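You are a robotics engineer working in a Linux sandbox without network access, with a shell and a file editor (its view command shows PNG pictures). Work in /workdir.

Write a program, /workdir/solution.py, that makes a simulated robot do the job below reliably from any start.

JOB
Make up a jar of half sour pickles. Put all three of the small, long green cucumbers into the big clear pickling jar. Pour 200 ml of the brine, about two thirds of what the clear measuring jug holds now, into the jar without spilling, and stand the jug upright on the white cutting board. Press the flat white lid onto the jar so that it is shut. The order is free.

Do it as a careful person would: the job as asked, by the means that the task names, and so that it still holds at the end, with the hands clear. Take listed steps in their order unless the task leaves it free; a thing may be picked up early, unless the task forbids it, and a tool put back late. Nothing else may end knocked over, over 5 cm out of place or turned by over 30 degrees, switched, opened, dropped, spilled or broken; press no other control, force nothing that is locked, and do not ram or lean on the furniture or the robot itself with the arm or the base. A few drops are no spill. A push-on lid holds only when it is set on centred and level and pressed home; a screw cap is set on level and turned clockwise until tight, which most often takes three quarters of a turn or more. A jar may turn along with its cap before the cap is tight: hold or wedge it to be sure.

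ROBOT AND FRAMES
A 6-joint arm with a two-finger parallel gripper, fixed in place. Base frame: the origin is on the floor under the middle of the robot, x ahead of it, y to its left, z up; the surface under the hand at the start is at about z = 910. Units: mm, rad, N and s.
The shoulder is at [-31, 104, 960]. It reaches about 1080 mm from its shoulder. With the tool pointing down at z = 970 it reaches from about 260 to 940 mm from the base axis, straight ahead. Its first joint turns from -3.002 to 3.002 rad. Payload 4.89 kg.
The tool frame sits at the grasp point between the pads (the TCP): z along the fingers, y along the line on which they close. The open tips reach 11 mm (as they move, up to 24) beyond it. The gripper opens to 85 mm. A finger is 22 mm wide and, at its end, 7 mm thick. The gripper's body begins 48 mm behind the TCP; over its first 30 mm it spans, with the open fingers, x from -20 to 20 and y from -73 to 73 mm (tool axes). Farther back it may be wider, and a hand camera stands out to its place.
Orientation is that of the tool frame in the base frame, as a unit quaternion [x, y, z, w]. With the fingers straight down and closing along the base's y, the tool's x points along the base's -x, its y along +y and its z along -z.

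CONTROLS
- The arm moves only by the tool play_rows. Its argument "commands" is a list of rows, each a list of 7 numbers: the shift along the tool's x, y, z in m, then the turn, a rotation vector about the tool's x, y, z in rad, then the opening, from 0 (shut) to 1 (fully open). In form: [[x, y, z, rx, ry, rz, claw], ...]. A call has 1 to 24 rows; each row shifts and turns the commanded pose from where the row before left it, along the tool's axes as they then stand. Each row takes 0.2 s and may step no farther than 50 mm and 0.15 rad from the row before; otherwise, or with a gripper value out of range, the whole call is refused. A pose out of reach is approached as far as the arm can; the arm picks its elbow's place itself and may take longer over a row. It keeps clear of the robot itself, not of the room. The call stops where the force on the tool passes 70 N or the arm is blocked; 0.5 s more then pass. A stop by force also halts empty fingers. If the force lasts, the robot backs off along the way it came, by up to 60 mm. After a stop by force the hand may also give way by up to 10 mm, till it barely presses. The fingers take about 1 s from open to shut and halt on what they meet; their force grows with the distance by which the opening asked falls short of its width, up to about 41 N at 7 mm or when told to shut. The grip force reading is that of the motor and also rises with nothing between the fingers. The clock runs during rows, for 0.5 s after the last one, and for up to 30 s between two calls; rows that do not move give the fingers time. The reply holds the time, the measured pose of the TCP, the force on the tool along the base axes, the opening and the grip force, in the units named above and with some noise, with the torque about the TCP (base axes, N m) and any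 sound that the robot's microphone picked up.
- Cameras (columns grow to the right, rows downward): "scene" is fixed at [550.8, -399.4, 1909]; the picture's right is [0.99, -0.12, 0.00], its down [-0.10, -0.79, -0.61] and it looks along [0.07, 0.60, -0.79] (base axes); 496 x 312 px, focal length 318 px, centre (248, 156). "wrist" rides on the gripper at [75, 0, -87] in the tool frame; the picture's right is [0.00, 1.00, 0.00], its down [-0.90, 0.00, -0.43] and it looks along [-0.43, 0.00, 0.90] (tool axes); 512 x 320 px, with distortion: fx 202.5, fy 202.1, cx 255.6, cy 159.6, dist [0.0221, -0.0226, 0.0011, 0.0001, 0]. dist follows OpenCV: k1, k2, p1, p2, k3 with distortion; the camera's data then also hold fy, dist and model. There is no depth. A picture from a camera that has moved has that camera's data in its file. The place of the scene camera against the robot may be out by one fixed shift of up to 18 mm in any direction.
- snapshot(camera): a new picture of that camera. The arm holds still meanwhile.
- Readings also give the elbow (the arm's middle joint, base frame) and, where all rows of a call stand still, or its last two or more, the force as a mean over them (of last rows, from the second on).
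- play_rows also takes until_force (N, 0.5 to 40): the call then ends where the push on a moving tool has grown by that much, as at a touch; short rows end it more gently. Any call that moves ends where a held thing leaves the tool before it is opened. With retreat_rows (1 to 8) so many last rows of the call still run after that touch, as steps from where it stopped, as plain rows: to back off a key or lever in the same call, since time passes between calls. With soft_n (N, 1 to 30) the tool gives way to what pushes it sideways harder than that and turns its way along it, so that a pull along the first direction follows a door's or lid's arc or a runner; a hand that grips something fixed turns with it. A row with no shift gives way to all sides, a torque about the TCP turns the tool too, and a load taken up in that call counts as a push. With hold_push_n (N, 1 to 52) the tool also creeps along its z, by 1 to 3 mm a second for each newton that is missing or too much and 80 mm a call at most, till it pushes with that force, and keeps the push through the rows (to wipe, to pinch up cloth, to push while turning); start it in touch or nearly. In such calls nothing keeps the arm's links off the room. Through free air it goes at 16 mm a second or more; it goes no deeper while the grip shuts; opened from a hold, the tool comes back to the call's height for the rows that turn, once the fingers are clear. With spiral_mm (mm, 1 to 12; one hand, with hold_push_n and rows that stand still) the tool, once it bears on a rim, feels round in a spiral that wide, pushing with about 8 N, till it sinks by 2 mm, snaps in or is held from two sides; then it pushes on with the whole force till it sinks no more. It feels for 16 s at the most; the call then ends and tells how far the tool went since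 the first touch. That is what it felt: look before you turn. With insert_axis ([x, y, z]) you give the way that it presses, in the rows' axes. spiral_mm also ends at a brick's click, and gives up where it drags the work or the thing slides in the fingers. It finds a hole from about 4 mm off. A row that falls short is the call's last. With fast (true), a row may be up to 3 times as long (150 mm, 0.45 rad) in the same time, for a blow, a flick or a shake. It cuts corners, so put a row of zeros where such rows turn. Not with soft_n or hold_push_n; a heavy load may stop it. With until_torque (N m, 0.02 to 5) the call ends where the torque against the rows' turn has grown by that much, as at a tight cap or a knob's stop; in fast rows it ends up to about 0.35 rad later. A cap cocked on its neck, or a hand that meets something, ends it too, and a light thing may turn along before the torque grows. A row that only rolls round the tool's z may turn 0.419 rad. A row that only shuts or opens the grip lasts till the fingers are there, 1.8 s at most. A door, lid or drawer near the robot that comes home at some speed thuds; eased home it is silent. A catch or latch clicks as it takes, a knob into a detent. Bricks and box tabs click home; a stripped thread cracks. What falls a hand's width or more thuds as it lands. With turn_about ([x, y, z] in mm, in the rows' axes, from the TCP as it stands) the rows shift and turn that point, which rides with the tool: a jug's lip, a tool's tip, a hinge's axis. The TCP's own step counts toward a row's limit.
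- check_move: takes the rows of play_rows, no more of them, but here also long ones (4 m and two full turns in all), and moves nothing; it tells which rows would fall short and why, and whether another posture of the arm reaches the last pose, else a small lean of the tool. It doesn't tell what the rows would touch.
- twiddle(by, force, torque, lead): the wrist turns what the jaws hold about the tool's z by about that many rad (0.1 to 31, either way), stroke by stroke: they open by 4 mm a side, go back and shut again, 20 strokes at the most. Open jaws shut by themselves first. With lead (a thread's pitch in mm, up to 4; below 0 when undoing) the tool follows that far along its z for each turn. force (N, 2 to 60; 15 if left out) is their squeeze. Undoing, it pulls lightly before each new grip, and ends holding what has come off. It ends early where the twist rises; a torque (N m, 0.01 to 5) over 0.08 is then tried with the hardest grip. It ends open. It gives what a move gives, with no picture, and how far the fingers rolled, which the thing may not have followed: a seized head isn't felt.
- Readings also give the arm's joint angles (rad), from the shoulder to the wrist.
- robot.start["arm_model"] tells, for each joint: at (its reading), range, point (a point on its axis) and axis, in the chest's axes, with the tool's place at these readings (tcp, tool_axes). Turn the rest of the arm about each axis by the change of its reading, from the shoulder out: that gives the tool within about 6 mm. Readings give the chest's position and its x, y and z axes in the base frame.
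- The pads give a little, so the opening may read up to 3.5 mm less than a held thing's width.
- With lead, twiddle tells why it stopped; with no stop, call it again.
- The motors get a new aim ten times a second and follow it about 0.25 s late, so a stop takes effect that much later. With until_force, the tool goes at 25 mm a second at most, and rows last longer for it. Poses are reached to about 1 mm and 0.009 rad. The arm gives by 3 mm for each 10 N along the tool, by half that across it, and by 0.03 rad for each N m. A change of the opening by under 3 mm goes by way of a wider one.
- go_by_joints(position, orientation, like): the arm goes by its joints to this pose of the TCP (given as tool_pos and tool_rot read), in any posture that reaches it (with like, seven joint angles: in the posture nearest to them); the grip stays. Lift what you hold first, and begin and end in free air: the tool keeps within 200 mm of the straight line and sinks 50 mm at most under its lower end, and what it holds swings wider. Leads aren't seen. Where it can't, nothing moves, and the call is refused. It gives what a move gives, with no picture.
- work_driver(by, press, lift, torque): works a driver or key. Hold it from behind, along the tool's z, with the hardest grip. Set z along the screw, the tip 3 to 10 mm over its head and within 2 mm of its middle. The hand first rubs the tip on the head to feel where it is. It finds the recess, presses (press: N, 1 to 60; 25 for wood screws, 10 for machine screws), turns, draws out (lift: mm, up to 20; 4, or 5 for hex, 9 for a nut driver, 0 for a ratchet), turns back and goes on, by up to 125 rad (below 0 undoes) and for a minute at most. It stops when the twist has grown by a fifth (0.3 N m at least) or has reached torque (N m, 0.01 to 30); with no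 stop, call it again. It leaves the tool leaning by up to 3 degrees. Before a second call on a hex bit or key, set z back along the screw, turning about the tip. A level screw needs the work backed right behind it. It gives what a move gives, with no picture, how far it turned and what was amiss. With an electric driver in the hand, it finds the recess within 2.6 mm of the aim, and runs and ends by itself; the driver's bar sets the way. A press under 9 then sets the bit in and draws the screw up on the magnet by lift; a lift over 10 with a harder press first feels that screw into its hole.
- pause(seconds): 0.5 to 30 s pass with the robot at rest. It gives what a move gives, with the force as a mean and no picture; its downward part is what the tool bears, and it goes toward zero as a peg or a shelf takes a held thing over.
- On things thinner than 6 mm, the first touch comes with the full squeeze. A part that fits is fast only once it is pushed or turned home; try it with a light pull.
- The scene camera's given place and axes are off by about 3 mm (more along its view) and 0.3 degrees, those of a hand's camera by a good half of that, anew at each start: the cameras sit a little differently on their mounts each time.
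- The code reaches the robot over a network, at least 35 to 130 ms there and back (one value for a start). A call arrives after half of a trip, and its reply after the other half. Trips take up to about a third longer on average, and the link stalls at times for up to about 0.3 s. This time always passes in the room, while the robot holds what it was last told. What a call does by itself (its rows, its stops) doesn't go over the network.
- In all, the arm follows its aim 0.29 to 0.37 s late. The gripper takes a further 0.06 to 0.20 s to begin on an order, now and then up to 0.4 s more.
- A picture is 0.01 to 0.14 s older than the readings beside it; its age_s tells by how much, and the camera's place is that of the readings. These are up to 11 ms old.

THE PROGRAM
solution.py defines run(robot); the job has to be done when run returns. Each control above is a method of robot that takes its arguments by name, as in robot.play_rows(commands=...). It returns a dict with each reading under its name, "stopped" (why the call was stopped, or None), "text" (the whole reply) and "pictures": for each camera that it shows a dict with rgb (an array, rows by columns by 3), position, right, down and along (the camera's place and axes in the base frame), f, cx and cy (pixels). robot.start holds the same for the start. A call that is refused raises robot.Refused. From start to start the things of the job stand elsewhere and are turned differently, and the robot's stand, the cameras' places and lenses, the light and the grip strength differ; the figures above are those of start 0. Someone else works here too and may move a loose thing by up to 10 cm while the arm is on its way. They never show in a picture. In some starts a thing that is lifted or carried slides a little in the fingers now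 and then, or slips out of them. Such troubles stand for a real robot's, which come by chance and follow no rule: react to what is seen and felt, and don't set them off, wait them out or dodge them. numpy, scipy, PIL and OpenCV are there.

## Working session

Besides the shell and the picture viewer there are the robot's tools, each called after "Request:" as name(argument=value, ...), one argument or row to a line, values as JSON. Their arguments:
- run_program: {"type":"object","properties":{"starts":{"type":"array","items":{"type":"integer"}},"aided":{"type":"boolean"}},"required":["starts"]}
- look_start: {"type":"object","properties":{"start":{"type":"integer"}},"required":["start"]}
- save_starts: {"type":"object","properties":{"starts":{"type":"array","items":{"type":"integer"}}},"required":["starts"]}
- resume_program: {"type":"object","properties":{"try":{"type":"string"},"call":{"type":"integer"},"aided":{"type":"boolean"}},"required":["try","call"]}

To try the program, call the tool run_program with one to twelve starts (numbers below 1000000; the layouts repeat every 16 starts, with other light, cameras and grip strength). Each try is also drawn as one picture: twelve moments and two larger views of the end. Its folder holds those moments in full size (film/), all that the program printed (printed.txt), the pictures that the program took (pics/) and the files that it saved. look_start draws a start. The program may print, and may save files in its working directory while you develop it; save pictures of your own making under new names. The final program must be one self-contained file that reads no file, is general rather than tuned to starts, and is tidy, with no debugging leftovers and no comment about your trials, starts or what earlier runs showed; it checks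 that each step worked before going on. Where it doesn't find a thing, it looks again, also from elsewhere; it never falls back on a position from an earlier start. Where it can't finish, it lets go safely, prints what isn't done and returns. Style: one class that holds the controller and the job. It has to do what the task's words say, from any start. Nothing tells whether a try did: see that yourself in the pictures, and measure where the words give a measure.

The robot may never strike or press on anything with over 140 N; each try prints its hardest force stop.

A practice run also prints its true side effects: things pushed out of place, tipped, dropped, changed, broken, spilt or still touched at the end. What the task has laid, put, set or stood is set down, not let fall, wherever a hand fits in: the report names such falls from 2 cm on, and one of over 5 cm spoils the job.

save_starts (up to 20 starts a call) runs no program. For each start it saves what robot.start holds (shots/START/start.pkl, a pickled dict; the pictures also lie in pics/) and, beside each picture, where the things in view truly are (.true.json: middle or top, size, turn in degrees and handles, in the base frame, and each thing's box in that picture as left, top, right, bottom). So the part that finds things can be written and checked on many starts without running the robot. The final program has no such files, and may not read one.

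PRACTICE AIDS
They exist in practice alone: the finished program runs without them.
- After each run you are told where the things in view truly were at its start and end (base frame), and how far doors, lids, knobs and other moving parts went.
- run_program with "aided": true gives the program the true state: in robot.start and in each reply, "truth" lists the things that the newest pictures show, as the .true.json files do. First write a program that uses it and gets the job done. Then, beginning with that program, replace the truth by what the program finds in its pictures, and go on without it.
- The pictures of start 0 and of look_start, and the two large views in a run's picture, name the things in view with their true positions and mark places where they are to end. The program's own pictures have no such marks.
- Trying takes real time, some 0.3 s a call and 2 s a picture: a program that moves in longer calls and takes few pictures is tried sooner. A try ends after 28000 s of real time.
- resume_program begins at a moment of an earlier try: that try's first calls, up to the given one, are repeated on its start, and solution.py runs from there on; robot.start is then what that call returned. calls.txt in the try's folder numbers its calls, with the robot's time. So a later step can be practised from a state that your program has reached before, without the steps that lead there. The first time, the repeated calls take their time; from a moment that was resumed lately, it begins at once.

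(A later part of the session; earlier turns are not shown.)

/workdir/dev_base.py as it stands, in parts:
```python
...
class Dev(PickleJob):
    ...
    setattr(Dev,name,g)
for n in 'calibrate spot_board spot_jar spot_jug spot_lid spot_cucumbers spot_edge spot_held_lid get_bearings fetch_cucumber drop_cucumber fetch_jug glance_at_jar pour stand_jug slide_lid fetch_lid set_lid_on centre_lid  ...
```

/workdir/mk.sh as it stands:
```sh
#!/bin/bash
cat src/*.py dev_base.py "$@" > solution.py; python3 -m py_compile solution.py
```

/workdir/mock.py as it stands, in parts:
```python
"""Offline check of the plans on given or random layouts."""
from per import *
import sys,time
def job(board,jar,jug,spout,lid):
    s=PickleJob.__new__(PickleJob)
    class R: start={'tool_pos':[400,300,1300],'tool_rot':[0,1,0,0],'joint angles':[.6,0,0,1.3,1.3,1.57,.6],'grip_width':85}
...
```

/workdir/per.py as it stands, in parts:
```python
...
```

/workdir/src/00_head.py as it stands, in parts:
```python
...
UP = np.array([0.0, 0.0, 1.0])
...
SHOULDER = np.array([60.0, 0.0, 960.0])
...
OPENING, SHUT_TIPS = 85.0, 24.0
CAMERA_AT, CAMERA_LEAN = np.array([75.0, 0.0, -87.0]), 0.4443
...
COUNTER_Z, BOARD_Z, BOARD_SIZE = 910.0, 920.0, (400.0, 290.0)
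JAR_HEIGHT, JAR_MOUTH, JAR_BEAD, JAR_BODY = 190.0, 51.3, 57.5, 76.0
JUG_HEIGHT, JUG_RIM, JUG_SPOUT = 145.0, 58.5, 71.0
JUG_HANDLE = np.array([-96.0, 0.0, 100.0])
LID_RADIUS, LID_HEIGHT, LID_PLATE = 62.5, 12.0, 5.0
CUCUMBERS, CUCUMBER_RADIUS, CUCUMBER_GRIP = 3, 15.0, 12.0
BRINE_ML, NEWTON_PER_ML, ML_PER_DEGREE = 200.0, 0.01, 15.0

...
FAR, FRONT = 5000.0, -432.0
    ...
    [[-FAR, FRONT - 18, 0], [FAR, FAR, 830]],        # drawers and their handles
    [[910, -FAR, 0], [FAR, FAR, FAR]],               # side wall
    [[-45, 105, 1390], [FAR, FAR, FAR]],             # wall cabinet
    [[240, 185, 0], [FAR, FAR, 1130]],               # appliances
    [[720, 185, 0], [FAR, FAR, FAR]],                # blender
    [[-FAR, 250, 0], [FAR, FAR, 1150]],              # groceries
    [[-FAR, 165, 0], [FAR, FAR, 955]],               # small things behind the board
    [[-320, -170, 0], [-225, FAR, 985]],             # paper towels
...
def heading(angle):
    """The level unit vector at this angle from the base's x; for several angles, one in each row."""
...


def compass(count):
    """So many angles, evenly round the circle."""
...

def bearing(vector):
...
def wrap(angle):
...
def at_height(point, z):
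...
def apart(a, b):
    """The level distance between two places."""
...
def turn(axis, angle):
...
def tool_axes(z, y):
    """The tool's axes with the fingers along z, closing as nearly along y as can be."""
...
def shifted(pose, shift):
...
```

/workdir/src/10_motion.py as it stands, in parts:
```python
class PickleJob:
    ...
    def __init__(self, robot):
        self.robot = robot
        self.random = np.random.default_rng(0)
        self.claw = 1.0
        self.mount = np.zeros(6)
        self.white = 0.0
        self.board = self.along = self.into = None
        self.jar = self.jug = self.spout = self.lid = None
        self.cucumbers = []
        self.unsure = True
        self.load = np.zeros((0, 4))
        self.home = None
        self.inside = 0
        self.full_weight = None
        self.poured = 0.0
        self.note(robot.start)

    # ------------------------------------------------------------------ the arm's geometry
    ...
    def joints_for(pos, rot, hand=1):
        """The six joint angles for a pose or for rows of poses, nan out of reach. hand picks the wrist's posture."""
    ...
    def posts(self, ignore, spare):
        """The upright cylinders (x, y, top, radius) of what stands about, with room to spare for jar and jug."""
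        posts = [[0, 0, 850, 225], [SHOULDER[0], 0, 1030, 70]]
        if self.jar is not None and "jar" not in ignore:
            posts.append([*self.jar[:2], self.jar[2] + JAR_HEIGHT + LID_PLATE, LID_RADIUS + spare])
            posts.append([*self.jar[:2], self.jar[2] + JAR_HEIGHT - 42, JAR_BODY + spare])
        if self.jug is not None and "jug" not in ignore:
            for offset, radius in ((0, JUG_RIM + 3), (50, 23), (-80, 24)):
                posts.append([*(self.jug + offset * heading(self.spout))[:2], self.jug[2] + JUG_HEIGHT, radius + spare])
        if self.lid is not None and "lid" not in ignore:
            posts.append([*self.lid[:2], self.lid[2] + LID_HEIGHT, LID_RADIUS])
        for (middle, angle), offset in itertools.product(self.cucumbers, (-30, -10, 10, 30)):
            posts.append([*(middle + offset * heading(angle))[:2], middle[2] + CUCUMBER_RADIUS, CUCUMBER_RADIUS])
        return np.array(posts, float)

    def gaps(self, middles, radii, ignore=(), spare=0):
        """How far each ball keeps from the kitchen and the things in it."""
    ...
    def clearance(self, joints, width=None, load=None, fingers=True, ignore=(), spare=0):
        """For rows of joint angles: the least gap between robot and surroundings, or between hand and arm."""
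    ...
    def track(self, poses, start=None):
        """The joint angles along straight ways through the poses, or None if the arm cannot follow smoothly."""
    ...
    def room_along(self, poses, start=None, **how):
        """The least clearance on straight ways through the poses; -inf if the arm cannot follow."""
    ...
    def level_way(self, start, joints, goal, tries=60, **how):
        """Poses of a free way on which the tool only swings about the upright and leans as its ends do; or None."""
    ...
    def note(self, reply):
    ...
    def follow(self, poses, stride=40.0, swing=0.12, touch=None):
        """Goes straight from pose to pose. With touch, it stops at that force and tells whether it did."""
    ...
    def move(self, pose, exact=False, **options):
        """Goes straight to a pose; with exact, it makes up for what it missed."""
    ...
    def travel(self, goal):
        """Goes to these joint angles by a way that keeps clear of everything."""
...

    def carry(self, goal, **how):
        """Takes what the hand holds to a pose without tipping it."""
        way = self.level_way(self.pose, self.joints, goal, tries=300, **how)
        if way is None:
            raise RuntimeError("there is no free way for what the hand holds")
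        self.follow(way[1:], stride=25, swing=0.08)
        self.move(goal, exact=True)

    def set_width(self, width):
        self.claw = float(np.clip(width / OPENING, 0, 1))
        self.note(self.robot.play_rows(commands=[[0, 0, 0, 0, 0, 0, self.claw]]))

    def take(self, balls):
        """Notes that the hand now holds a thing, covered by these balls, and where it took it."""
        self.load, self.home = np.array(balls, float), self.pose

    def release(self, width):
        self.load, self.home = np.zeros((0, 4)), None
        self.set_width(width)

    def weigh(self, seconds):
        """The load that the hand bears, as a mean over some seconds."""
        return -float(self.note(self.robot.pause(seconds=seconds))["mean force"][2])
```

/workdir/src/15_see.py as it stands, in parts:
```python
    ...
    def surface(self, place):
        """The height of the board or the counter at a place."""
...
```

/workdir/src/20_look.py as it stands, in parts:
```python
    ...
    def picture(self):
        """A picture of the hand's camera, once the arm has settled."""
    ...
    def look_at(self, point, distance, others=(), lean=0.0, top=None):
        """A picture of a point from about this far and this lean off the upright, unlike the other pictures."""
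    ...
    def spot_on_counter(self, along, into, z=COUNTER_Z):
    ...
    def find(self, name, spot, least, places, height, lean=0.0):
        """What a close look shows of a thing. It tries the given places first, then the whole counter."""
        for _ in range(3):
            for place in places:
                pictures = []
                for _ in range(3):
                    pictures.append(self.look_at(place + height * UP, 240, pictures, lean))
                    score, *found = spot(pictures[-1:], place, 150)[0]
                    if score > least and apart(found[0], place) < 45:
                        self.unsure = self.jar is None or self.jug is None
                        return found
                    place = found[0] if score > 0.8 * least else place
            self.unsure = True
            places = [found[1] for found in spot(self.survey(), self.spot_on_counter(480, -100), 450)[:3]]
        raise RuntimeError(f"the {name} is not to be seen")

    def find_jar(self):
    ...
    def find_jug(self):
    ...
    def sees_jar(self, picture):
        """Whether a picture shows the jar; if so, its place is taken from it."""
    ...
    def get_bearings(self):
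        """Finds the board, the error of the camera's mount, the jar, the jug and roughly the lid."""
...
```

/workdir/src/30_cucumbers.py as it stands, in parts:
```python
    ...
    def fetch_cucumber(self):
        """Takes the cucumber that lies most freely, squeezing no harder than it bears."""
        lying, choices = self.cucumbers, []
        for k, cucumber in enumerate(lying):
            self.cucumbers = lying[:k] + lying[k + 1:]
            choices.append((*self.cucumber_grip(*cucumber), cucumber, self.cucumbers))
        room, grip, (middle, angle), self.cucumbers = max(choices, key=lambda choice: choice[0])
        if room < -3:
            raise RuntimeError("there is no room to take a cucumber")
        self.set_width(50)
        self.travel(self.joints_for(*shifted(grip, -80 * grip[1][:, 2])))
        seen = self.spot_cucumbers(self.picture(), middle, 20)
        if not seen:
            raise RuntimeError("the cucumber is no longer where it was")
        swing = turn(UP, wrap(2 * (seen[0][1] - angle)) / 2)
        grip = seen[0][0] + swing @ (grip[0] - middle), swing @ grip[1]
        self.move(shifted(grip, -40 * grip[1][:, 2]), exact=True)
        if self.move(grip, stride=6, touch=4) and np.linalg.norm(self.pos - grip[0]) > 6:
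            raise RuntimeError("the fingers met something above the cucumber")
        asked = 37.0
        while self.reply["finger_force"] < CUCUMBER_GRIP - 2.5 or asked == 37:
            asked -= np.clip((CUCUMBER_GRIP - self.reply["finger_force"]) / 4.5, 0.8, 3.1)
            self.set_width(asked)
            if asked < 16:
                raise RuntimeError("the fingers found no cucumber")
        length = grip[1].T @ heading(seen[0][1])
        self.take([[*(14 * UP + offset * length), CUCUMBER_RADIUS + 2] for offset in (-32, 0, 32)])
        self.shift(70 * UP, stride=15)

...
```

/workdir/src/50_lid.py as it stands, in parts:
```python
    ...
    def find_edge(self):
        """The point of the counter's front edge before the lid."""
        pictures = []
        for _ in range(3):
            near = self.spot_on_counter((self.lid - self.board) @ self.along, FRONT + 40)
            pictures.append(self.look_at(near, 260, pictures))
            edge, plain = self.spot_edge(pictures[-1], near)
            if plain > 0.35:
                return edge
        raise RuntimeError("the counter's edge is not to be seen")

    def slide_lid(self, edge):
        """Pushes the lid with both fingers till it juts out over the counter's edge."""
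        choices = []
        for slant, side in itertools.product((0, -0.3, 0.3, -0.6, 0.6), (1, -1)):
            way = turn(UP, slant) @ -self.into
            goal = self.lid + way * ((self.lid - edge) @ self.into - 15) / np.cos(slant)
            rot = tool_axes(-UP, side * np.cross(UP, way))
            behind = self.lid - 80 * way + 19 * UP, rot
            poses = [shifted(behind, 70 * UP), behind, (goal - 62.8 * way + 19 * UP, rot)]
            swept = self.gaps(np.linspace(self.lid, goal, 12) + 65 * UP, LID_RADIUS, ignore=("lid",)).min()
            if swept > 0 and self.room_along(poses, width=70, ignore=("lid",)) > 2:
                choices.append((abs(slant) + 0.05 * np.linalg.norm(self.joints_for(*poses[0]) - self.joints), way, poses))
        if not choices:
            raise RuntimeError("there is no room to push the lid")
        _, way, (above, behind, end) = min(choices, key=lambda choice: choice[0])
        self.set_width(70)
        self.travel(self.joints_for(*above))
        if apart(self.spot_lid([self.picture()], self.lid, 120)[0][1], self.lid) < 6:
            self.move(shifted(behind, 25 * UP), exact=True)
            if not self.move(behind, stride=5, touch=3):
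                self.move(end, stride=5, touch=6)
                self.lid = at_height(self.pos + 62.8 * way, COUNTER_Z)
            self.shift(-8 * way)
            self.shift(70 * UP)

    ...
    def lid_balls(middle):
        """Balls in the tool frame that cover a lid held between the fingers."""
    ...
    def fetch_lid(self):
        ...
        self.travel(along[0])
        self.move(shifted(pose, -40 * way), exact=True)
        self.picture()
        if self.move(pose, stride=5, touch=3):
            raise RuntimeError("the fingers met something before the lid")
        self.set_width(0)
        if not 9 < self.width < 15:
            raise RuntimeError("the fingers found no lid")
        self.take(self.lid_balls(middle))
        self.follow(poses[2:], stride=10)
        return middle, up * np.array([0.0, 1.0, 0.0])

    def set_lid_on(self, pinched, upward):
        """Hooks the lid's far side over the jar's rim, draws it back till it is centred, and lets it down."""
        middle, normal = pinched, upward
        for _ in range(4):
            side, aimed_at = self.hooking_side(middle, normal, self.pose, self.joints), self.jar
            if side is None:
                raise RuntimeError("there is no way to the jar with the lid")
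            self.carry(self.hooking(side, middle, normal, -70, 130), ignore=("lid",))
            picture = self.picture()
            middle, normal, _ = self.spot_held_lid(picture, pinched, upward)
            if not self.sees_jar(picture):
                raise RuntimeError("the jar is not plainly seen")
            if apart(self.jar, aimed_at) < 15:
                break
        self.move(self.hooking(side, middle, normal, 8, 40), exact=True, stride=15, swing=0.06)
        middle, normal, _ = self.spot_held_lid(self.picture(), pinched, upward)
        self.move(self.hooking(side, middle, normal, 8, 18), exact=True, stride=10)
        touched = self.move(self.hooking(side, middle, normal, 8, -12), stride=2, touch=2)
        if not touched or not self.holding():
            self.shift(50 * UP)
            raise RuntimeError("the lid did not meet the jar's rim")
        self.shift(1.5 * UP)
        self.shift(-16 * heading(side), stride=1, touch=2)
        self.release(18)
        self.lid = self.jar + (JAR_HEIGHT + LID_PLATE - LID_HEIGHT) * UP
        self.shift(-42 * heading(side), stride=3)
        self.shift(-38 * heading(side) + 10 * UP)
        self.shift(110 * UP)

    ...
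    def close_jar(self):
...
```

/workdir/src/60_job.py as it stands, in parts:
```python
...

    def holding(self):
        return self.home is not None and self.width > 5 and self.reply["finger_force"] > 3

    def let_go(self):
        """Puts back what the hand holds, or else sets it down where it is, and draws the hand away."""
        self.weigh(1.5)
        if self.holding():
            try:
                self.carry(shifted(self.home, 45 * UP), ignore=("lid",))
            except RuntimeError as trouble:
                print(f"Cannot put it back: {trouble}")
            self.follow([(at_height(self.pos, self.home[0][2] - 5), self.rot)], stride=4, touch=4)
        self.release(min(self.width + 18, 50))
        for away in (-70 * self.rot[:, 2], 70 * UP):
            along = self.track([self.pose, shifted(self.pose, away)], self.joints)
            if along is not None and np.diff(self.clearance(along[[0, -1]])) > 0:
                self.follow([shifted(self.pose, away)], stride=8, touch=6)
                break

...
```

View /workdir/v/s.png

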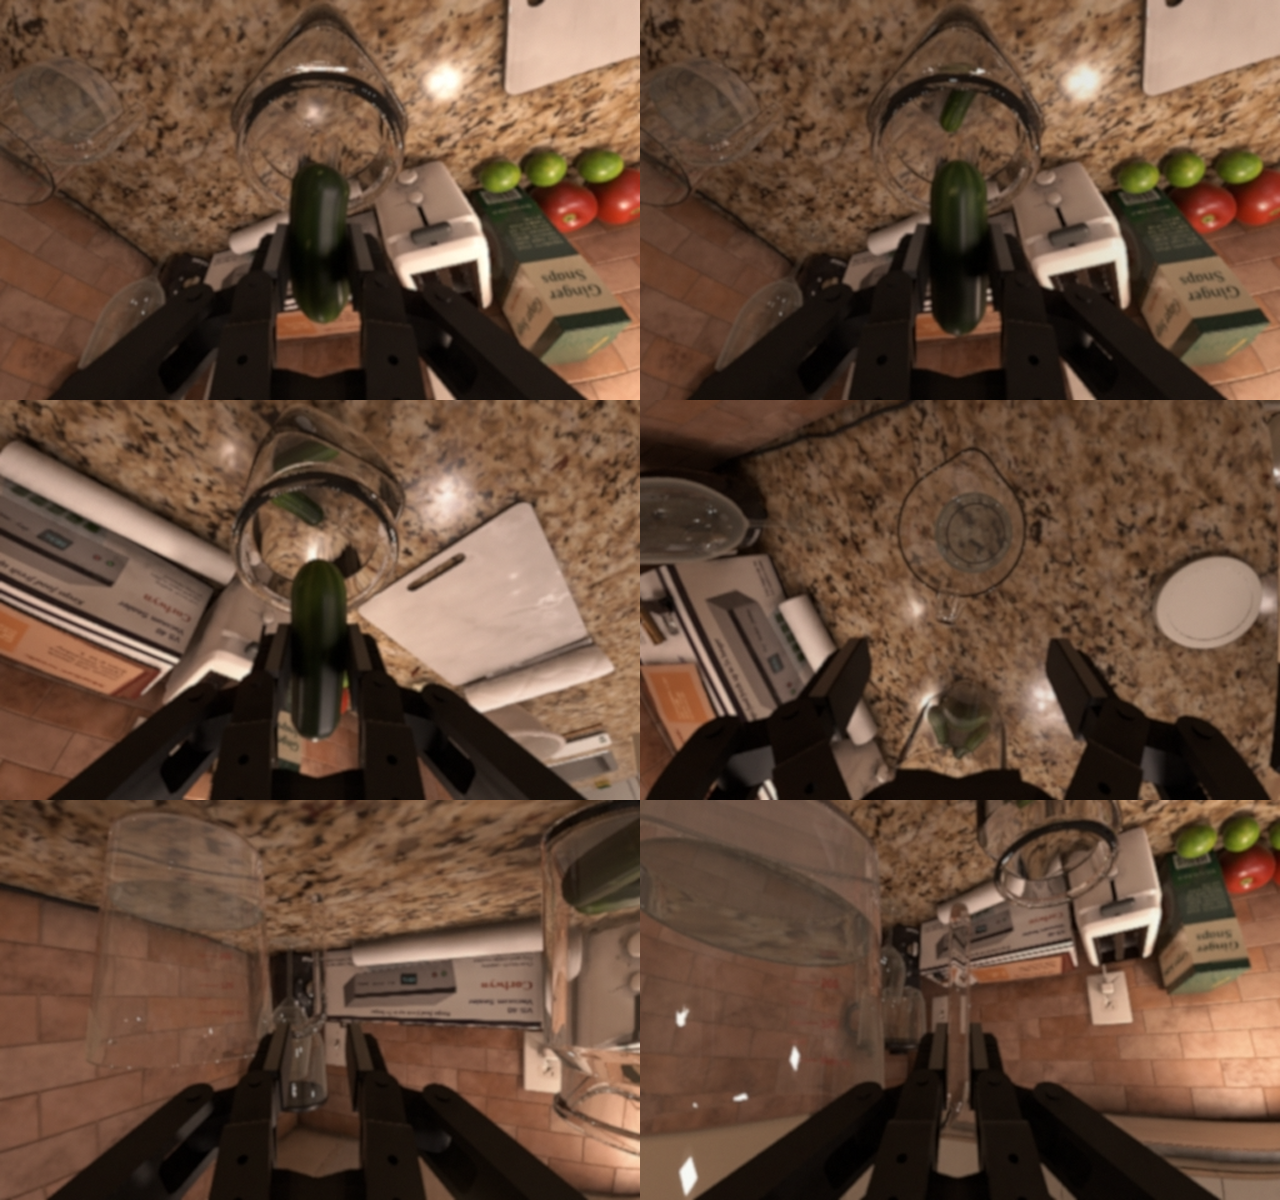

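```bash
cd /workdir && cp -r src old/src_b && python3 - <<'E'
import re
def sub(f,a,b,n=1):
    s=open(f).read(); assert s.count(a)>=1,(f,a); assert n!=1 or s.count(a)==1,(f,a,s.count(a)); open(f,'w').write(s.replace(a,b))
h='src/00_head.py'
sub(h,"[[910, -FAR, 0], [FAR, FAR, FAR]],               # side wall","[[885, -FAR, 0], [FAR, FAR, FAR]],               # side wall and its plug")
sub(h,"    [[720, 185, 0], [FAR, FAR, FAR]],                # blender\n","    [[720, 185, 0], [FAR, FAR, FAR]],                # blender\n    [[740, 155, 0], [FAR, FAR, 1160]],               # wine glass\n")
sub(h,"""        self.load = np.zeros((0, 4))
        self.home = None
""","""        self.held, self.load, self.home = None, np.zeros((0, 4)), None
""")
sub(h,"""        self.poured = 0.0
""","""        self.poured = 0.0
        self.lid_lifted = False
""")
m='src/10_motion.py'
sub(m,"""        posts = [[0, 0, 850, 225], [SHOULDER[0], 0, 1030, 70]]
""","""        posts, ignore = [[0, 0, 850, 225], [SHOULDER[0], 0, 1030, 70]], (*ignore, self.held)
""")
sub(m,"""        self.note(self.robot.play_rows(commands=[[0, 0, 0, 0, 0, 0, self.claw]]))

    def take(self, balls):
        \"\"\"Notes that the hand now holds a thing, covered by these balls, and where it took it.\"\"\"
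        self.load, self.home = np.array(balls, float), self.pose

    def release(self, width):
        self.load, self.home = np.zeros((0, 4)), None
""","""        self.robot.play_rows(commands=[[0, 0, 0, 0, 0, 0, self.claw]])
        self.note(self.robot.pause(seconds=0.6))

    def take(self, name, balls):
        \"\"\"Notes that the hand now holds a thing, covered by these balls, and where it took it.\"\"\"
        self.held, self.load, self.home = name, np.array(balls, float), self.pose

    def holding(self):
        return self.held is not None and self.width > 1 and self.reply["finger_force"] > 3

    def release(self, width):
        self.held, self.load, self.home = None, np.zeros((0, 4)), None
""")
sub(m,"""    def carry(self, goal, **how):""","""    def carry(self, goal):""")
sub(m,"goal, tries=300, **how)","goal, tries=300)")
l='src/20_look.py'
sub(l,"""                for _ in range(3):
                    pictures.append(self.look_at(place + height * UP, 240, pictures, lean))
""","""                for _ in range(3):
                    place = at_height(place, self.surface(place))
                    pictures.append(self.look_at(place + height * UP, 240, pictures, lean))
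""")
sub(l,"self.unsure = self.jar is None or self.jug is None","self.unsure = False")
sub(l,"""then the whole counter.\"\"\"
        for _ in range(3):""","""then the whole counter.\"\"\"
        self.set_width(OPENING)
        for _ in range(3):""")
sub(m,"""        self.claw = float(np.clip(width / OPENING, 0, 1))
        self.robot.play_rows(commands=[[0, 0, 0, 0, 0, 0, self.claw]])
        self.note(self.robot.pause(seconds=0.6))
""","""        claw = float(np.clip(width / OPENING, 0, 1))
        if claw != self.claw:
            self.robot.play_rows(commands=[[0, 0, 0, 0, 0, 0, claw]])
            self.claw = claw
            self.note(self.robot.pause(seconds=0.6))
""")
c='src/30_cucumbers.py'
sub(c,"""        asked = 37.0
        while self.reply["finger_force"] < CUCUMBER_GRIP - 2.5 or asked == 37:
            asked -= np.clip((CUCUMBER_GRIP - self.reply["finger_force"]) / 4.5, 0.8, 3.1)
            self.set_width(asked)
            if asked < 16:
                raise RuntimeError("the fingers found no cucumber")
""","""        asked = 34.0
        self.set_width(asked)
        while self.reply["finger_force"] < CUCUMBER_GRIP - 3:
            force = self.reply["finger_force"]
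            asked -= 3.2 if force < 2 else (CUCUMBER_GRIP - force) / 4
            if asked < 16:
                raise RuntimeError("the fingers found no cucumber")
            self.set_width(asked)
""")
sub(c,"self.take([[*(14","self.take(\"cucumber\", [[*(14")
E
cat > src/40_jug.py <<'E'

    # ------------------------------------------------------------------ the jug

    @staticmethod
    def handle_grips():
        """Poses, in the jug's own frame (x to the spout), that pinch the handle from the side."""
        for pitch, side, camera in itertools.product((0.45, 0.3, 0.55), (1, -1), (-1, 1)):
            z = np.array([0, side * np.cos(pitch), -np.sin(pitch)])
            yield JUG_HANDLE - 10 * z, tool_axes(z, np.cross(z, camera * UP))

    @staticmethod
    def rim_grips():
        """Poses, in the jug's own frame, that pinch its wall from above, away from spout and handle."""
        angles = (1.6, -1.6, 2.1, -2.1, 1.1, -1.1, 2.6, -2.6)
        for lean, out, side in itertools.product((0, 0.3, -0.3, 0.55, -0.55), heading(np.array(angles)), (1, -1)):
            z = np.cross(UP, out) * np.sin(lean) - (UP + 0.04 * out) * np.cos(lean)
            yield (JUG_RIM - 2) * out + (JUG_HEIGHT - 15) * UP - 6 * z, tool_axes(z, side * out)

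    @staticmethod
    def jug_balls(grip):
        """Balls in the tool frame that cover the jug."""
        balls = [[0, 0, 72, 56], [56, 0, 130, 17], [-85, 0, 42, 17], [-85, 0, 105, 17]]
        balls += [[*(radius * side[:2]), z, 25] for radius, z in ((29, 25), (38, 122)) for side in heading(compass(7))]
        balls = np.array(balls, float)
        return np.column_stack([(balls[:, :3] - grip[0]) @ grip[1], balls[:, 3]])

    @staticmethod
    def holding_jug(grip, place, spout):
        """The tool's pose for the jug upright at this place."""
        return place + turn(UP, spout) @ grip[0], turn(UP, spout) @ grip[1]

    def room_at_jug(self, grip, place, spout, back):
        """The clearance of the open hand on its way from so far back to a grip on the jug, and a little up."""
        pose = self.holding_jug(grip, place, spout)
        poses = [shifted(pose, -back * pose[1][:, 2]), pose, shifted(pose, 45 * UP)]
        return self.room_along(poses, width=JUG_OPENING, load=np.zeros((0, 4)), ignore=("jug",))

    def pouring(self, grip, spout, degrees):
        """The tool's pose for the jug tipped this far, its lip as close over the jar's mouth as its body allows."""
        lip = self.jar + UP * (JAR_HEIGHT + np.interp(degrees, (0, 30, 55, 65, 75), (170, 115, 50, 30, 22)))
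        lip -= heading(spout) * np.interp(degrees, (0, 30, 55, 65), (60, 45, 25, 15))
        axes = turn(UP, spout) @ turn(np.array([0, 1, 0]), np.radians(degrees))
        return lip + axes @ (grip[0] - [JUG_SPOUT, 0, JUG_HEIGHT]), axes @ grip[1]

    def pouring_side(self, grip, start, joints):
        """The spout's angle for a pour that the arm can make and get to from start, or None."""
        how = {"width": 10, "load": self.jug_balls(grip)}
        now, choices = bearing(start[1] @ grip[1][0]), []
        for spout in compass(30):
            poses = [self.pouring(grip, spout, degrees) for degrees in (0, 30, 55, 65, 82)]
            along = self.track(poses)
            room = -np.inf if along is None else self.clearance(along, ignore=("jar", "jug"), **how).min()
            if room > 15 and np.abs(np.sin(along[:, 4])).min() > 0.25:
                choices.append((abs(wrap(spout - now)) - min(room, 50) / 30, spout, poses[0]))
        for _, spout, pose in sorted(choices, key=lambda choice: choice[0])[:6]:
            if self.level_way(start, joints, pose, tries=25, ignore=("jug",), **how):
                return spout
        return None

    def standing_place(self, grip, start, joints):
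        """A place well within the board and the spout's angle for it, that the arm can get to from start; or None."""
        now, choices = bearing(start[1] @ grip[1][0]), []
        for along, into, spout in itertools.product((-10, -70, 50), (-20, -50, 30), compass(18)):
            place = self.spot_on_counter(along, into, BOARD_Z)
            if self.room_at_jug(grip, place, spout, 90) > 12:
                choices.append((abs(wrap(spout - now)) + apart(place, self.board) / 60, place, spout))
        for _, place, spout in sorted(choices, key=lambda choice: choice[0])[:10]:
            above = self.holding_jug(grip, place + 45 * UP, spout)
            if self.level_way(start, joints, above, tries=15, width=10, load=self.jug_balls(grip), ignore=("jug",)):
                return place, spout
        return None

    def workable_grip(self, place, spout, margin):
        """A grip on the handle by which the jug can be taken from this place, poured and set on the board; or None."""
        choices = [(rank // 4 * 15 - min(room, 40), grip) for rank, grip in enumerate(self.handle_grips())
                   if (room := self.room_at_jug(grip, place, spout, 80)) > margin]
        for _, grip in sorted(choices, key=lambda choice: choice[0]):
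            start = self.holding_jug(grip, place + 45 * UP, spout)
            if self.poured < BRINE_ML - BRINE_SLACK:
                side = self.pouring_side(grip, start, self.joints_for(*start))
                start = None if side is None else self.pouring(grip, side, 0)
            if start is not None and self.standing_place(grip, start, self.joints_for(*start)):
                return grip
        return None

    def turning_plan(self):
        """A grip on the rim and the jug's way, as places and spout angles, to where its handle can be taken."""
        grips = [grip for grip in self.rim_grips() if self.room_at_jug(grip, self.jug, self.spout, 60) > 12]
        shifts = [np.zeros(3), *(length * side for length in (70, 140) for side in heading(compass(8)))]
        moves = sorted(itertools.product(shifts, compass(18)), key=lambda m: np.linalg.norm(m[0]) / 70 + abs(m[1]))
        for shift, sweep in moves:
            way = [(self.jug + share * shift, self.spout + share * sweep) for share in np.linspace(0, 1, 9)]
            if any(self.surface(way[-1][0] - side * 75 * self.along) != self.jug[2] for side in (-1, 1)):
                continue
            if max(self.room_at_jug(grip, *way[-1], 80) for grip in self.handle_grips()) < 25:
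                continue
            for grip in grips:
                poses = [self.holding_jug(grip, place + JUG_HOVER * UP, spout) for place, spout in way]
                room = self.room_along(poses, width=JUG_OPENING, load=self.jug_balls(grip), ignore=("jug",), spare=15)
                if room > JUG_HOVER - 3 and self.room_at_jug(grip, *way[-1], 60) > 12:
                    if self.workable_grip(*way[-1], 25):
                        return grip, way
                    break
        raise RuntimeError("there is no room to take the jug")

    def pinch_jug(self, grip, back, thickness):
        """Goes to a grip on the jug from so far back, and shuts the fingers on a part about this thick."""
        pose = self.holding_jug(grip, self.jug, self.spout)
        self.set_width(JUG_OPENING)
        self.travel(self.joints_for(*shifted(pose, -back * pose[1][:, 2])))
        self.move(shifted(pose, -50 * pose[1][:, 2]), exact=True, stride=8)
        if self.move(pose, stride=4, touch=2.5) and np.linalg.norm(self.pos - pose[0]) > 7:
            raise RuntimeError("the fingers met something on their way to the jug")
        self.set_width(0)
        if not 0.5 * thickness < self.width < thickness + 6:
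            raise RuntimeError("the fingers missed the jug")
        self.take("jug", self.jug_balls(grip))

    def set_jug_down(self, grip, place, spout, back):
        """Lowers the jug till it stands, lets it go and draws the hand so far back."""
        self.move(self.holding_jug(grip, place - 6 * UP, spout), stride=2, touch=5)
        self.release(JUG_OPENING)
        self.jug, self.spout = place, spout
        self.shift(-back * self.rot[:, 2], stride=8)

    def turn_jug(self):
        """Turns the jug by its rim, just clear of the counter, so that its handle can be taken."""
        grip, way = self.turning_plan()
        self.pinch_jug(grip, 60, JUG_WALL)
        self.follow([self.holding_jug(grip, place + JUG_HOVER * UP, spout) for place, spout in way], 5, 0.04)
        self.set_jug_down(grip, *way[-1], 60)

    def fetch_jug(self):
        """Takes the jug by its handle and lifts it. Returns the grip."""
        for _ in range(3):
            grip = self.workable_grip(self.jug, self.spout, 12)
            if grip is not None:
                self.pinch_jug(grip, 80, JUG_BAR)
                self.shift(45 * UP, stride=6)
                return grip
            self.turn_jug()
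            self.find_jug()
        raise RuntimeError("the jug's handle cannot be taken")

    def glance_at_jar(self, grip):
        """Makes sure where the jar is, by a look with the jug in the hand and only slightly tipped."""
        rim, choices = self.jar + JAR_HEIGHT * UP, []
        for side, aside, nod, lean in itertools.product(compass(18), (-0.4, 0, 0.4), (0, 0.25), (0.75, 0.9)):
            eye = rim + 300 * (UP * np.cos(lean) - heading(side) * np.sin(lean))
            rot = turn(UP, side + aside - bearing(grip[1][:, 2])) @ grip[1]
            rot = turn(heading(side + aside + np.pi / 2), nod) @ rot
            sight = (rim - eye) @ rot @ turn(np.array([0, 1, 0]), -CAMERA_LEAN)
            pose = eye - rot @ CAMERA_AT, rot
            joints = self.joints_for(*pose)
            if -0.05 < sight[0] / sight[2] < 0.5 and np.isfinite(joints).all() and self.clearance(joints)[0] > 25:
                choices.append((np.linalg.norm(joints - self.joints) + 3 * nod + lean, pose))
        for _, pose in sorted(choices, key=lambda choice: choice[0])[:8]:
            if self.level_way(self.pose, self.joints, pose, tries=25):
                self.carry(pose)
                if self.sees_jar(self.picture()):
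                    return
        raise RuntimeError("the jar is not plainly seen")

    def pour(self, grip):
        """Tips the jug over the jar little by little, till it is lighter by the brine that is wanted."""
        if self.full_weight is None:
            self.full_weight = self.weigh(30)
        self.glance_at_jar(grip)
        spout = self.pouring_side(grip, self.pose, self.joints)
        if spout is None:
            raise RuntimeError("there is no room to pour")
        self.carry(self.pouring(grip, spout, 0))
        degrees = 54.0
        try:
            self.follow([self.pouring(grip, spout, step) for step in (30, degrees)], stride=10, swing=0.04)
            while self.poured < BRINE_ML - BRINE_SLACK:
                degrees += np.clip(0.75 * (BRINE_ML - self.poured) / ML_PER_DEGREE, 0.5, 4)
                if degrees > 88 or not self.holding():
                    raise RuntimeError("the brine does not run")
                self.move(self.pouring(grip, spout, degrees), swing=0.006)
                self.weigh(1.5)
                seconds = 3 if self.poured < 70 else 8 if self.poured < 125 else 20
                self.poured = (self.full_weight - self.weigh(seconds)) / NEWTON_PER_ML
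        finally:
            self.follow([self.pouring(grip, spout, step) for step in (55, 30, 0) if step < degrees], 10, 0.04)

    def stand_jug(self, grip):
        found = self.standing_place(grip, self.pose, self.joints)
        if found is None:
            raise RuntimeError("there is no way to the board with the jug")
        place, spout = found
        self.carry(self.holding_jug(grip, place + 45 * UP, spout))
        self.set_jug_down(grip, place, spout, 90)

    def jug_on_board(self):
        """Looks at the jug, and tells whether all of its foot stands on the board."""
        self.find_jug()
        return all(self.surface(self.jug + JUG_RIM * side) == BOARD_Z for side in heading(compass(12)))

    def pour_and_stand_jug(self):
        if self.poured < BRINE_ML - BRINE_SLACK:
            self.find_jar()
            self.find_jug()
            grip = self.fetch_jug()
            self.pour(grip)
            self.stand_jug(grip)
        for _ in range(3):
            if self.jug_on_board():
                return
            self.stand_jug(self.fetch_jug())
        raise RuntimeError("the jug does not stand on the board")
E
python3 - <<'E'
def sub(f,a,b,n=1):
    s=open(f).read(); assert s.count(a)>=1,(f,a); assert n!=1 or s.count(a)==1,(f,a,s.count(a)); open(f,'w').write(s.replace(a,b))
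h='/workdir/src/00_head.py'
sub(h,"JUG_HANDLE = np.array([-96.0, 0.0, 100.0])\n","JUG_HANDLE, JUG_BAR, JUG_WALL = np.array([-96.0, 0.0, 100.0]), 10.0, 2.5\nJUG_OPENING, JUG_HOVER = 28.0, 12.0\n")
sub(h,"BRINE_ML, NEWTON_PER_ML, ML_PER_DEGREE = 200.0, 0.01, 15.0","BRINE_ML, BRINE_SLACK, NEWTON_PER_ML, ML_PER_DEGREE = 200.0, 6.0, 0.01, 15.0")
j='/workdir/src/60_job.py'
sub(j,"""    def holding(self):
        return self.home is not None and self.width > 5 and self.reply["finger_force"] > 3

""","")
sub(j,', ignore=("lid",))',')')
sub(j,"""        self.release(min(self.width + 18, 50))""","""        self.release(max(self.width, min(self.width + 20, 50)))""")
l='/workdir/src/50_lid.py'
sub(l,'self.take(self.lid_balls(middle))','self.take("lid", self.lid_balls(middle))')
sub(l,'-70, 130), ignore=("lid",))','-70, 130))')
E
cat > t7.py <<'E'
from mock import *
for k,d in D.items():
    t=d['t0']; s=job(t['board'],t['jar'],t['jug'],t['spout'],t['lid']); t0=time.time()
    g=s.workable_grip(s.jug,s.spout,12)
    print(k,None if g is None else (g[1][:,2].round(2),g[1][2,0].round(2)),round(time.time()-t0,1),end=' ')
    if g is None:
        try:
            g,way=s.turning_plan(); print('rim',g[0].round(),g[1][:,2].round(2),'shift',(way[-1][0]-way[0][0]).round(),'sweep',round(way[-1][1]-way[0][1],2),round(time.time()-t0,1),end='')
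        except RuntimeError as e: print(e,round(time.time()-t0,1),end='')
    print(flush=True)
E
python3 t7.py
```

```text
16 (array([ 0.  ,  0.9 , -0.43]), np.float64(-0.9)) 0.7 
17 None 0.0 rim [ -2.  57. 136.] [ 0.   -0.04 -1.  ] shift [0. 0. 0.] sweep -0.35 1.0
18 (array([ 0.  , -0.9 , -0.43]), np.float64(-0.9)) 0.6 
19 (array([ 0.  ,  0.9 , -0.43]), np.float64(-0.9)) 0.9 
20 None 0.0 there is no room to take the jug 7.8
21 (array([ 0.  ,  0.9 , -0.43]), np.float64(-0.9)) 0.4 
22 None 0.0 there is no room to take the jug 7.1
23 (array([ 0.  ,  0.9 , -0.43]), np.float64(-0.9)) 0.5 
24 (array([ 0.  , -0.9 , -0.43]), np.float64(-0.9)) 0.5 
25 (array([ 0.  ,  0.9 , -0.43]), np.float64(-0.9)) 0.6 
26 None 0.0 there is no room to take the jug 7.0
27 (array([ 0.  ,  0.9 , -0.43]), np.float64(-0.9)) 0.5 
28 (array([ 0.  ,  0.9 , -0.43]), np.float64(-0.9)) 0.6 
29 (array([ 0.  ,  0.9 , -0.43]), np.float64(-0.9)) 0.6 
30 None 0.0 rim [  0.  57. 136.] [-0.29 -0.05 -0.95] shift [0. 0. 0.] sweep -0.35 0.7
31 (array([ 0.  ,  0.9 , -0.43]), np.float64(-0.9)) 0.5 Traceback (most recent call last):
  File "<stdin>", line 7, in <module>
  File "<stdin>", line 3, in sub
AssertionError: ('src/00_head.py', '        self.load = np.zeros((0, 4))\n        self.home = None\n')
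```

```bash
cd /workdir && cat > ed.py <<'E'
def sub(f,a,b):
    f='/workdir/src/'+f; s=open(f).read(); assert s.count(a)==1,(f,a,s.count(a)); open(f,'w').write(s.replace(a,b))
h,m,e,l,c,g,d,j='00_head.py 10_motion.py 15_see.py 20_look.py 30_cucumbers.py 40_jug.py 50_lid.py 60_job.py'.split()
E
python3 - <<'E'
from ed import *
sub(m,"""        self.load = np.zeros((0, 4))
        self.home = None
""","""        self.held, self.load, self.home = None, np.zeros((0, 4)), None
""")
sub(m,"""        self.poured = 0.0
""","""        self.poured = 0.0
        self.lid_lifted = False
""")
sub(m,"""        posts = [[0, 0, 850, 225], [SHOULDER[0], 0, 1030, 70]]
""","""        posts, ignore = [[0, 0, 850, 225], [SHOULDER[0], 0, 1030, 70]], (*ignore, self.held)
""")
sub(m,"""        self.claw = float(np.clip(width / OPENING, 0, 1))
        self.note(self.robot.play_rows(commands=[[0, 0, 0, 0, 0, 0, self.claw]]))

    def take(self, balls):
        \"\"\"Notes that the hand now holds a thing, covered by these balls, and where it took it.\"\"\"
        self.load, self.home = np.array(balls, float), self.pose

    def release(self, width):
        self.load, self.home = np.zeros((0, 4)), None
""","""        claw = float(np.clip(width / OPENING, 0, 1))
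        if claw != self.claw:
            self.robot.play_rows(commands=[[0, 0, 0, 0, 0, 0, claw]])
            self.claw = claw
            self.note(self.robot.pause(seconds=0.6))

    def take(self, name, balls):
        \"\"\"Notes that the hand now holds a thing, covered by these balls, and where it took it.\"\"\"
        self.held, self.load, self.home = name, np.array(balls, float), self.pose

    def holding(self):
        return self.held is not None and self.width > 1 and self.reply["finger_force"] > 3

    def release(self, width):
        self.held, self.load, self.home = None, np.zeros((0, 4)), None
""")
sub(m,"""    def carry(self, goal, **how):""","""    def carry(self, goal):""")
sub(m,"goal, tries=300, **how)","goal, tries=300)")
sub(l,"""                for _ in range(3):
                    pictures.append(self.look_at(place + height * UP, 240, pictures, lean))
""","""                for _ in range(3):
                    place = at_height(place, self.surface(place))
                    pictures.append(self.look_at(place + height * UP, 240, pictures, lean))
""")
sub(l,"self.unsure = self.jar is None or self.jug is None","self.unsure = False")
sub(l,"""then the whole counter.\"\"\"
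        for _ in range(3):""","""then the whole counter.\"\"\"
        if self.held is None:
            self.set_width(OPENING)
        for _ in range(3):""")
sub(c,"""        asked = 37.0
        while self.reply["finger_force"] < CUCUMBER_GRIP - 2.5 or asked == 37:
            asked -= np.clip((CUCUMBER_GRIP - self.reply["finger_force"]) / 4.5, 0.8, 3.1)
            self.set_width(asked)
            if asked < 16:
                raise RuntimeError("the fingers found no cucumber")
""","""        asked = 34.0
        self.set_width(asked)
        while (force := self.reply["finger_force"]) < CUCUMBER_GRIP - 3:
            asked -= 3.2 if force < 2 else (CUCUMBER_GRIP - force) / 4
            if asked < 16:
                raise RuntimeError("the fingers found no cucumber")
            self.set_width(asked)
""")
sub(c,"self.take([[*(14","self.take(\"cucumber\", [[*(14")
E
cat > t8.py <<'E'
from mock import *
for k in (20,22,26,30):
    t=D[k]['t0']; s=job(t['board'],t['jar'],t['jug'],t['spout'],t['lid'])
    rooms=np.array([s.room_at_jug(g,s.jug,s.spout,60) for g in s.rim_grips()]); print(k,rooms.round().reshape(5,-1))
    print([round(max(s.room_at_jug(g,s.jug,s.spout+a,80) for g in s.handle_grips()),0) for a in compass(18)])
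E
python3 t8.py | sed 's/np.float64//g'
```

```text
20 [[-inf -inf  -2.  -2. -inf -inf  12.  12. -inf -inf  34.  22.   2. -inf
   17.  42.]
 [-inf -inf  -6.  -6. -inf -inf  28.  28. -inf -inf  13.   1. -inf -inf
   18.  18.]
 [  2.   2.   6.   6.  34.  34.  -3.  -3. -inf -inf -inf -inf  54. -inf
  -17.  10.]
 [-inf -inf  -6.  -6. -inf -inf  33.  33. -inf -inf  -3.  -3. -inf -inf
  -inf -inf]
 [ 36.  36. -inf -inf  50.  50. -13. -13. -inf -inf -inf -inf  40. -inf
  -31. -18.]]
[-17.0, 7.0, 45.0, -inf, -4.0, 4.0, -20.0, -50.0, -4.0, -35.0, -84.0, -59.0, 6.0, -20.0, -49.0, -60.0, -91.0, -42.0]
22 [[-inf -inf -inf -inf -inf -inf -inf -inf -inf -inf -inf -inf -inf -inf
  -inf -inf]
 [-inf -inf -inf -inf -inf -inf -inf -inf -inf  14. -inf -inf -inf -inf
  -inf -inf]
 [-inf -inf  42.  34. -inf -inf -inf -inf -inf -inf  13.  42. -inf -inf
  -inf -inf]
 [ 41.  23. -inf -inf -inf -inf -inf -inf -inf -12. -inf -inf -inf -inf
  -inf -inf]
 [-inf -inf  16.  40. -inf -inf  43. -inf -inf -inf -13.  14. -inf -inf
  -inf -inf]]
[-28.0, -49.0, -42.0, -79.0, -66.0, -19.0, 18.0, -inf, -inf, -inf, -inf, -7.0, -65.0, -47.0, -39.0, -65.0, -41.0, -inf]
26 [[-inf -inf -inf -inf -inf -inf -inf -inf -inf -inf -inf -inf -inf -inf
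  -inf -inf]
 [-inf -inf  27.  -4. -inf -inf  33.  20. -inf -inf -inf -inf -inf -inf
  -inf -inf]
 [-inf -inf -inf -inf -inf -inf -inf -inf -inf -inf -inf -inf  -3.  25.
  -inf -inf]
 [-inf -inf  -3. -22. -inf -inf  16.  16. -inf -inf  30.   7. -inf -inf
  -inf -inf]
 [ 45.  45. -inf -inf -10. -inf -inf -inf -inf -inf -inf -inf -21.  -3.
  -inf -inf]]
[-inf, -inf, -inf, -inf, -60.0, -83.0, -51.0, -76.0, -51.0, -37.0, -inf, -49.0, -46.0, -71.0, -56.0, -12.0, 29.0, 59.0]
30 [[-inf -inf -inf -inf -inf -inf -inf -inf -inf -inf -inf -inf -inf -inf
  -inf -inf]
 [ 90.  94. -inf -inf -inf  94. -inf -inf  90.  90. -inf -inf -inf -inf
  -inf -inf]
 [-inf -inf -inf -inf -inf -inf -inf -inf -inf -inf -inf -inf -inf -inf
  -inf -inf]
 [ 86.  86. -inf -inf -inf  92. -inf -inf  70.  69. -inf -inf  76.  76.
  -inf -inf]
 [-inf -inf -inf -inf -inf -inf -inf -inf -inf -inf  90.  90. -inf -inf
  -inf -inf]]
[79.0, 79.0, -0.0, 21.0, 35.0, 69.0, 58.0, 64.0, 38.0, 2.0, -inf, -inf, -inf, -inf, 56.0, 58.0, 58.0, 68.0]
```

```bash
cd /workdir && python3 - <<'E'
from ed import *
s=open('src/40_jug.py').read()
a=s.index("    def turning_plan(self):"); b=s.index("    def pinch_jug(")
s=s[:a]+'''    def better_place(self):
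        """A grip on the rim, and the place and spout angle to bring the jug to so that its handle can be taken."""
        grips = [grip for grip in self.rim_grips() if self.room_at_jug(grip, self.jug, self.spout, 60) > 12]
        places = [self.spot_on_counter(*spot) for spot in itertools.product(range(290, 750, 75), range(-300, 80, 75))]
        places += [self.spot_on_counter(along, into, BOARD_Z) for along in (-40, 30, 100) for into in (-60, 0)]
        places = [place for place in [self.jug, *places] if self.gaps(place + 90 * UP, JUG_RIM, ("jug",)) > 25]
        goals = itertools.product(places, self.spout + compass(18))
        for place, spout in sorted(goals, key=lambda goal: apart(goal[0], self.jug) / 80 + abs(goal[1] - self.spout)):
            if all(self.room_at_jug(grip, place, spout, 80) < 25 for grip in self.handle_grips()):
                continue
            for grip in [grip for grip in grips if self.room_at_jug(grip, place, spout, 60) > 12][:3]:
                start = self.holding_jug(grip, self.jug + 45 * UP, self.spout)
                if self.can_bring(grip, start, self.joints_for(*start), place, spout):
                    if self.workable_grip(place, spout, 25):
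                        return grip, place, spout
                    break
        raise RuntimeError("there is no room to take the jug")

'''+s[b:]
a=s.index("    def set_jug_down("); b=s.index("    def glance_at_jar(")
s=s[:a]+'''    def set_jug_down(self, grip, place, spout, back):
        """Carries the jug to a place, lowers it till it stands, lets it go and draws the hand so far back."""
        self.carry(self.holding_jug(grip, place + 45 * UP, spout))
        self.move(self.holding_jug(grip, place - 6 * UP, spout), stride=2.5, touch=5)
        self.release(JUG_OPENING)
        self.jug, self.spout = place, spout
        self.shift(-back * self.rot[:, 2], stride=8)

    def fetch_jug(self):
        """Lifts the jug by its handle, and returns the grip. Where the handle is out of reach, it first moves the jug."""
        for _ in range(3):
            grip = self.workable_grip(self.jug, self.spout, 12)
            if grip is not None:
                self.lift_jug(grip, 80, JUG_BAR)
                return grip
            grip, place, spout = self.better_place()
            self.lift_jug(grip, 60, JUG_WALL)
            self.set_jug_down(grip, place, spout, 60)
            self.find_jug()
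        raise RuntimeError("the jug's handle cannot be taken")

'''+s[b:]
open('src/40_jug.py','w').write(s)
sub(g,'''    def pinch_jug(self, grip, back, thickness):
        """Goes to a grip on the jug from so far back, and shuts the fingers on a part about this thick."""''','''    def lift_jug(self, grip, back, thickness):
        """Goes to a grip on the jug from so far back, shuts the fingers on a part about this thick, and lifts."""''')
sub(g,'''        self.take("jug", self.jug_balls(grip))
''','''        self.take("jug", self.jug_balls(grip))
        self.shift(45 * UP, stride=6)
''')
sub(g,'''        place, spout = found
        self.carry(self.holding_jug(grip, place + 45 * UP, spout))
        self.set_jug_down(grip, place, spout, 90)''','''        self.set_jug_down(grip, *found, 90)''')
sub(g,'''            above = self.holding_jug(grip, place + 45 * UP, spout)
            if self.level_way(start, joints, above, tries=15, width=10, load=self.jug_balls(grip), ignore=("jug",)):
''','''            if self.can_bring(grip, start, joints, place, spout):
''')
sub(g,'''    def standing_place(''','''    def can_bring(self, grip, start, joints, place, spout):
        """Whether the arm can take the jug from start to just above a place."""
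        above = self.holding_jug(grip, place + 45 * UP, spout)
        return bool(self.level_way(start, joints, above, tries=15, width=10, load=self.jug_balls(grip), ignore=("jug",)))

    def standing_place(''')
sub(h,"JUG_OPENING, JUG_HOVER = 28.0, 12.0","JUG_OPENING = 28.0")
E
cat > t7.py <<'E'
from mock import *
for k,d in D.items():
    t=d['t0']; s=job(t['board'],t['jar'],t['jug'],t['spout'],t['lid']); t0=time.time()
    if k not in (17,20,22,26,30): continue
    g=s.workable_grip(s.jug,s.spout,12)
    print(k,None if g is None else (g[1][:,2].round(2),g[1][2,0].round(2)),round(time.time()-t0,1),end=' ')
    if g is None:
        try:
            g,p,a=s.better_place(); print('rim',g[0].round(),g[1][:,2].round(2),'shift',(p-s.jug).round(),'sweep',round(a-s.spout,2),round(time.time()-t0,1),end='')
        except RuntimeError as e: print(e,round(time.time()-t0,1),end='')
    print(flush=True)
E
python3 t7.py
sed -i 's/spot_held_lid get_bearings/spot_held_lid lift_jug set_jug_down better_place get_bearings/' dev_base.py
cat > e11.py <<'E'
def run(robot):
    s=Dev(robot)
    def lift(grip,back,thick,f=s.lift_jug):
        f(grip,back,thick); s.weigh(2); s.picture()
    s.lift_jug=lift
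    try:
        s.get_bearings(); s.pour_and_stand_jug(); s.close_jar()
    finally: pickle.dump(s.pics,open('pics.pkl','wb'))
E
./mk.sh e11.py
```

```text
17 None 0.1 rim [ -2.  57. 136.] [ 0.   -0.04 -1.  ] shift [0. 0. 0.] sweep -0.35 1.8
20 None 0.1 rim [ 26. -51. 136.] [-0.02  0.04 -1.  ] shift [-57.  20.   0.] sweep -1.4 4.9
22 None 0.0 rim [ 27. -50. 136.] [-0.28 -0.1  -0.95] shift [   4. -112.    0.] sweep -1.05 4.4
26 None 0.0 rim [-30. -48. 136.] [ 0.27 -0.12 -0.95] shift [  63. -158.    0.] sweep 0.0 4.5
30 None 0.0 rim [  0.  57. 136.] [-0.29 -0.05 -0.95] shift [0. 0. 0.] sweep -0.35 2.5
```

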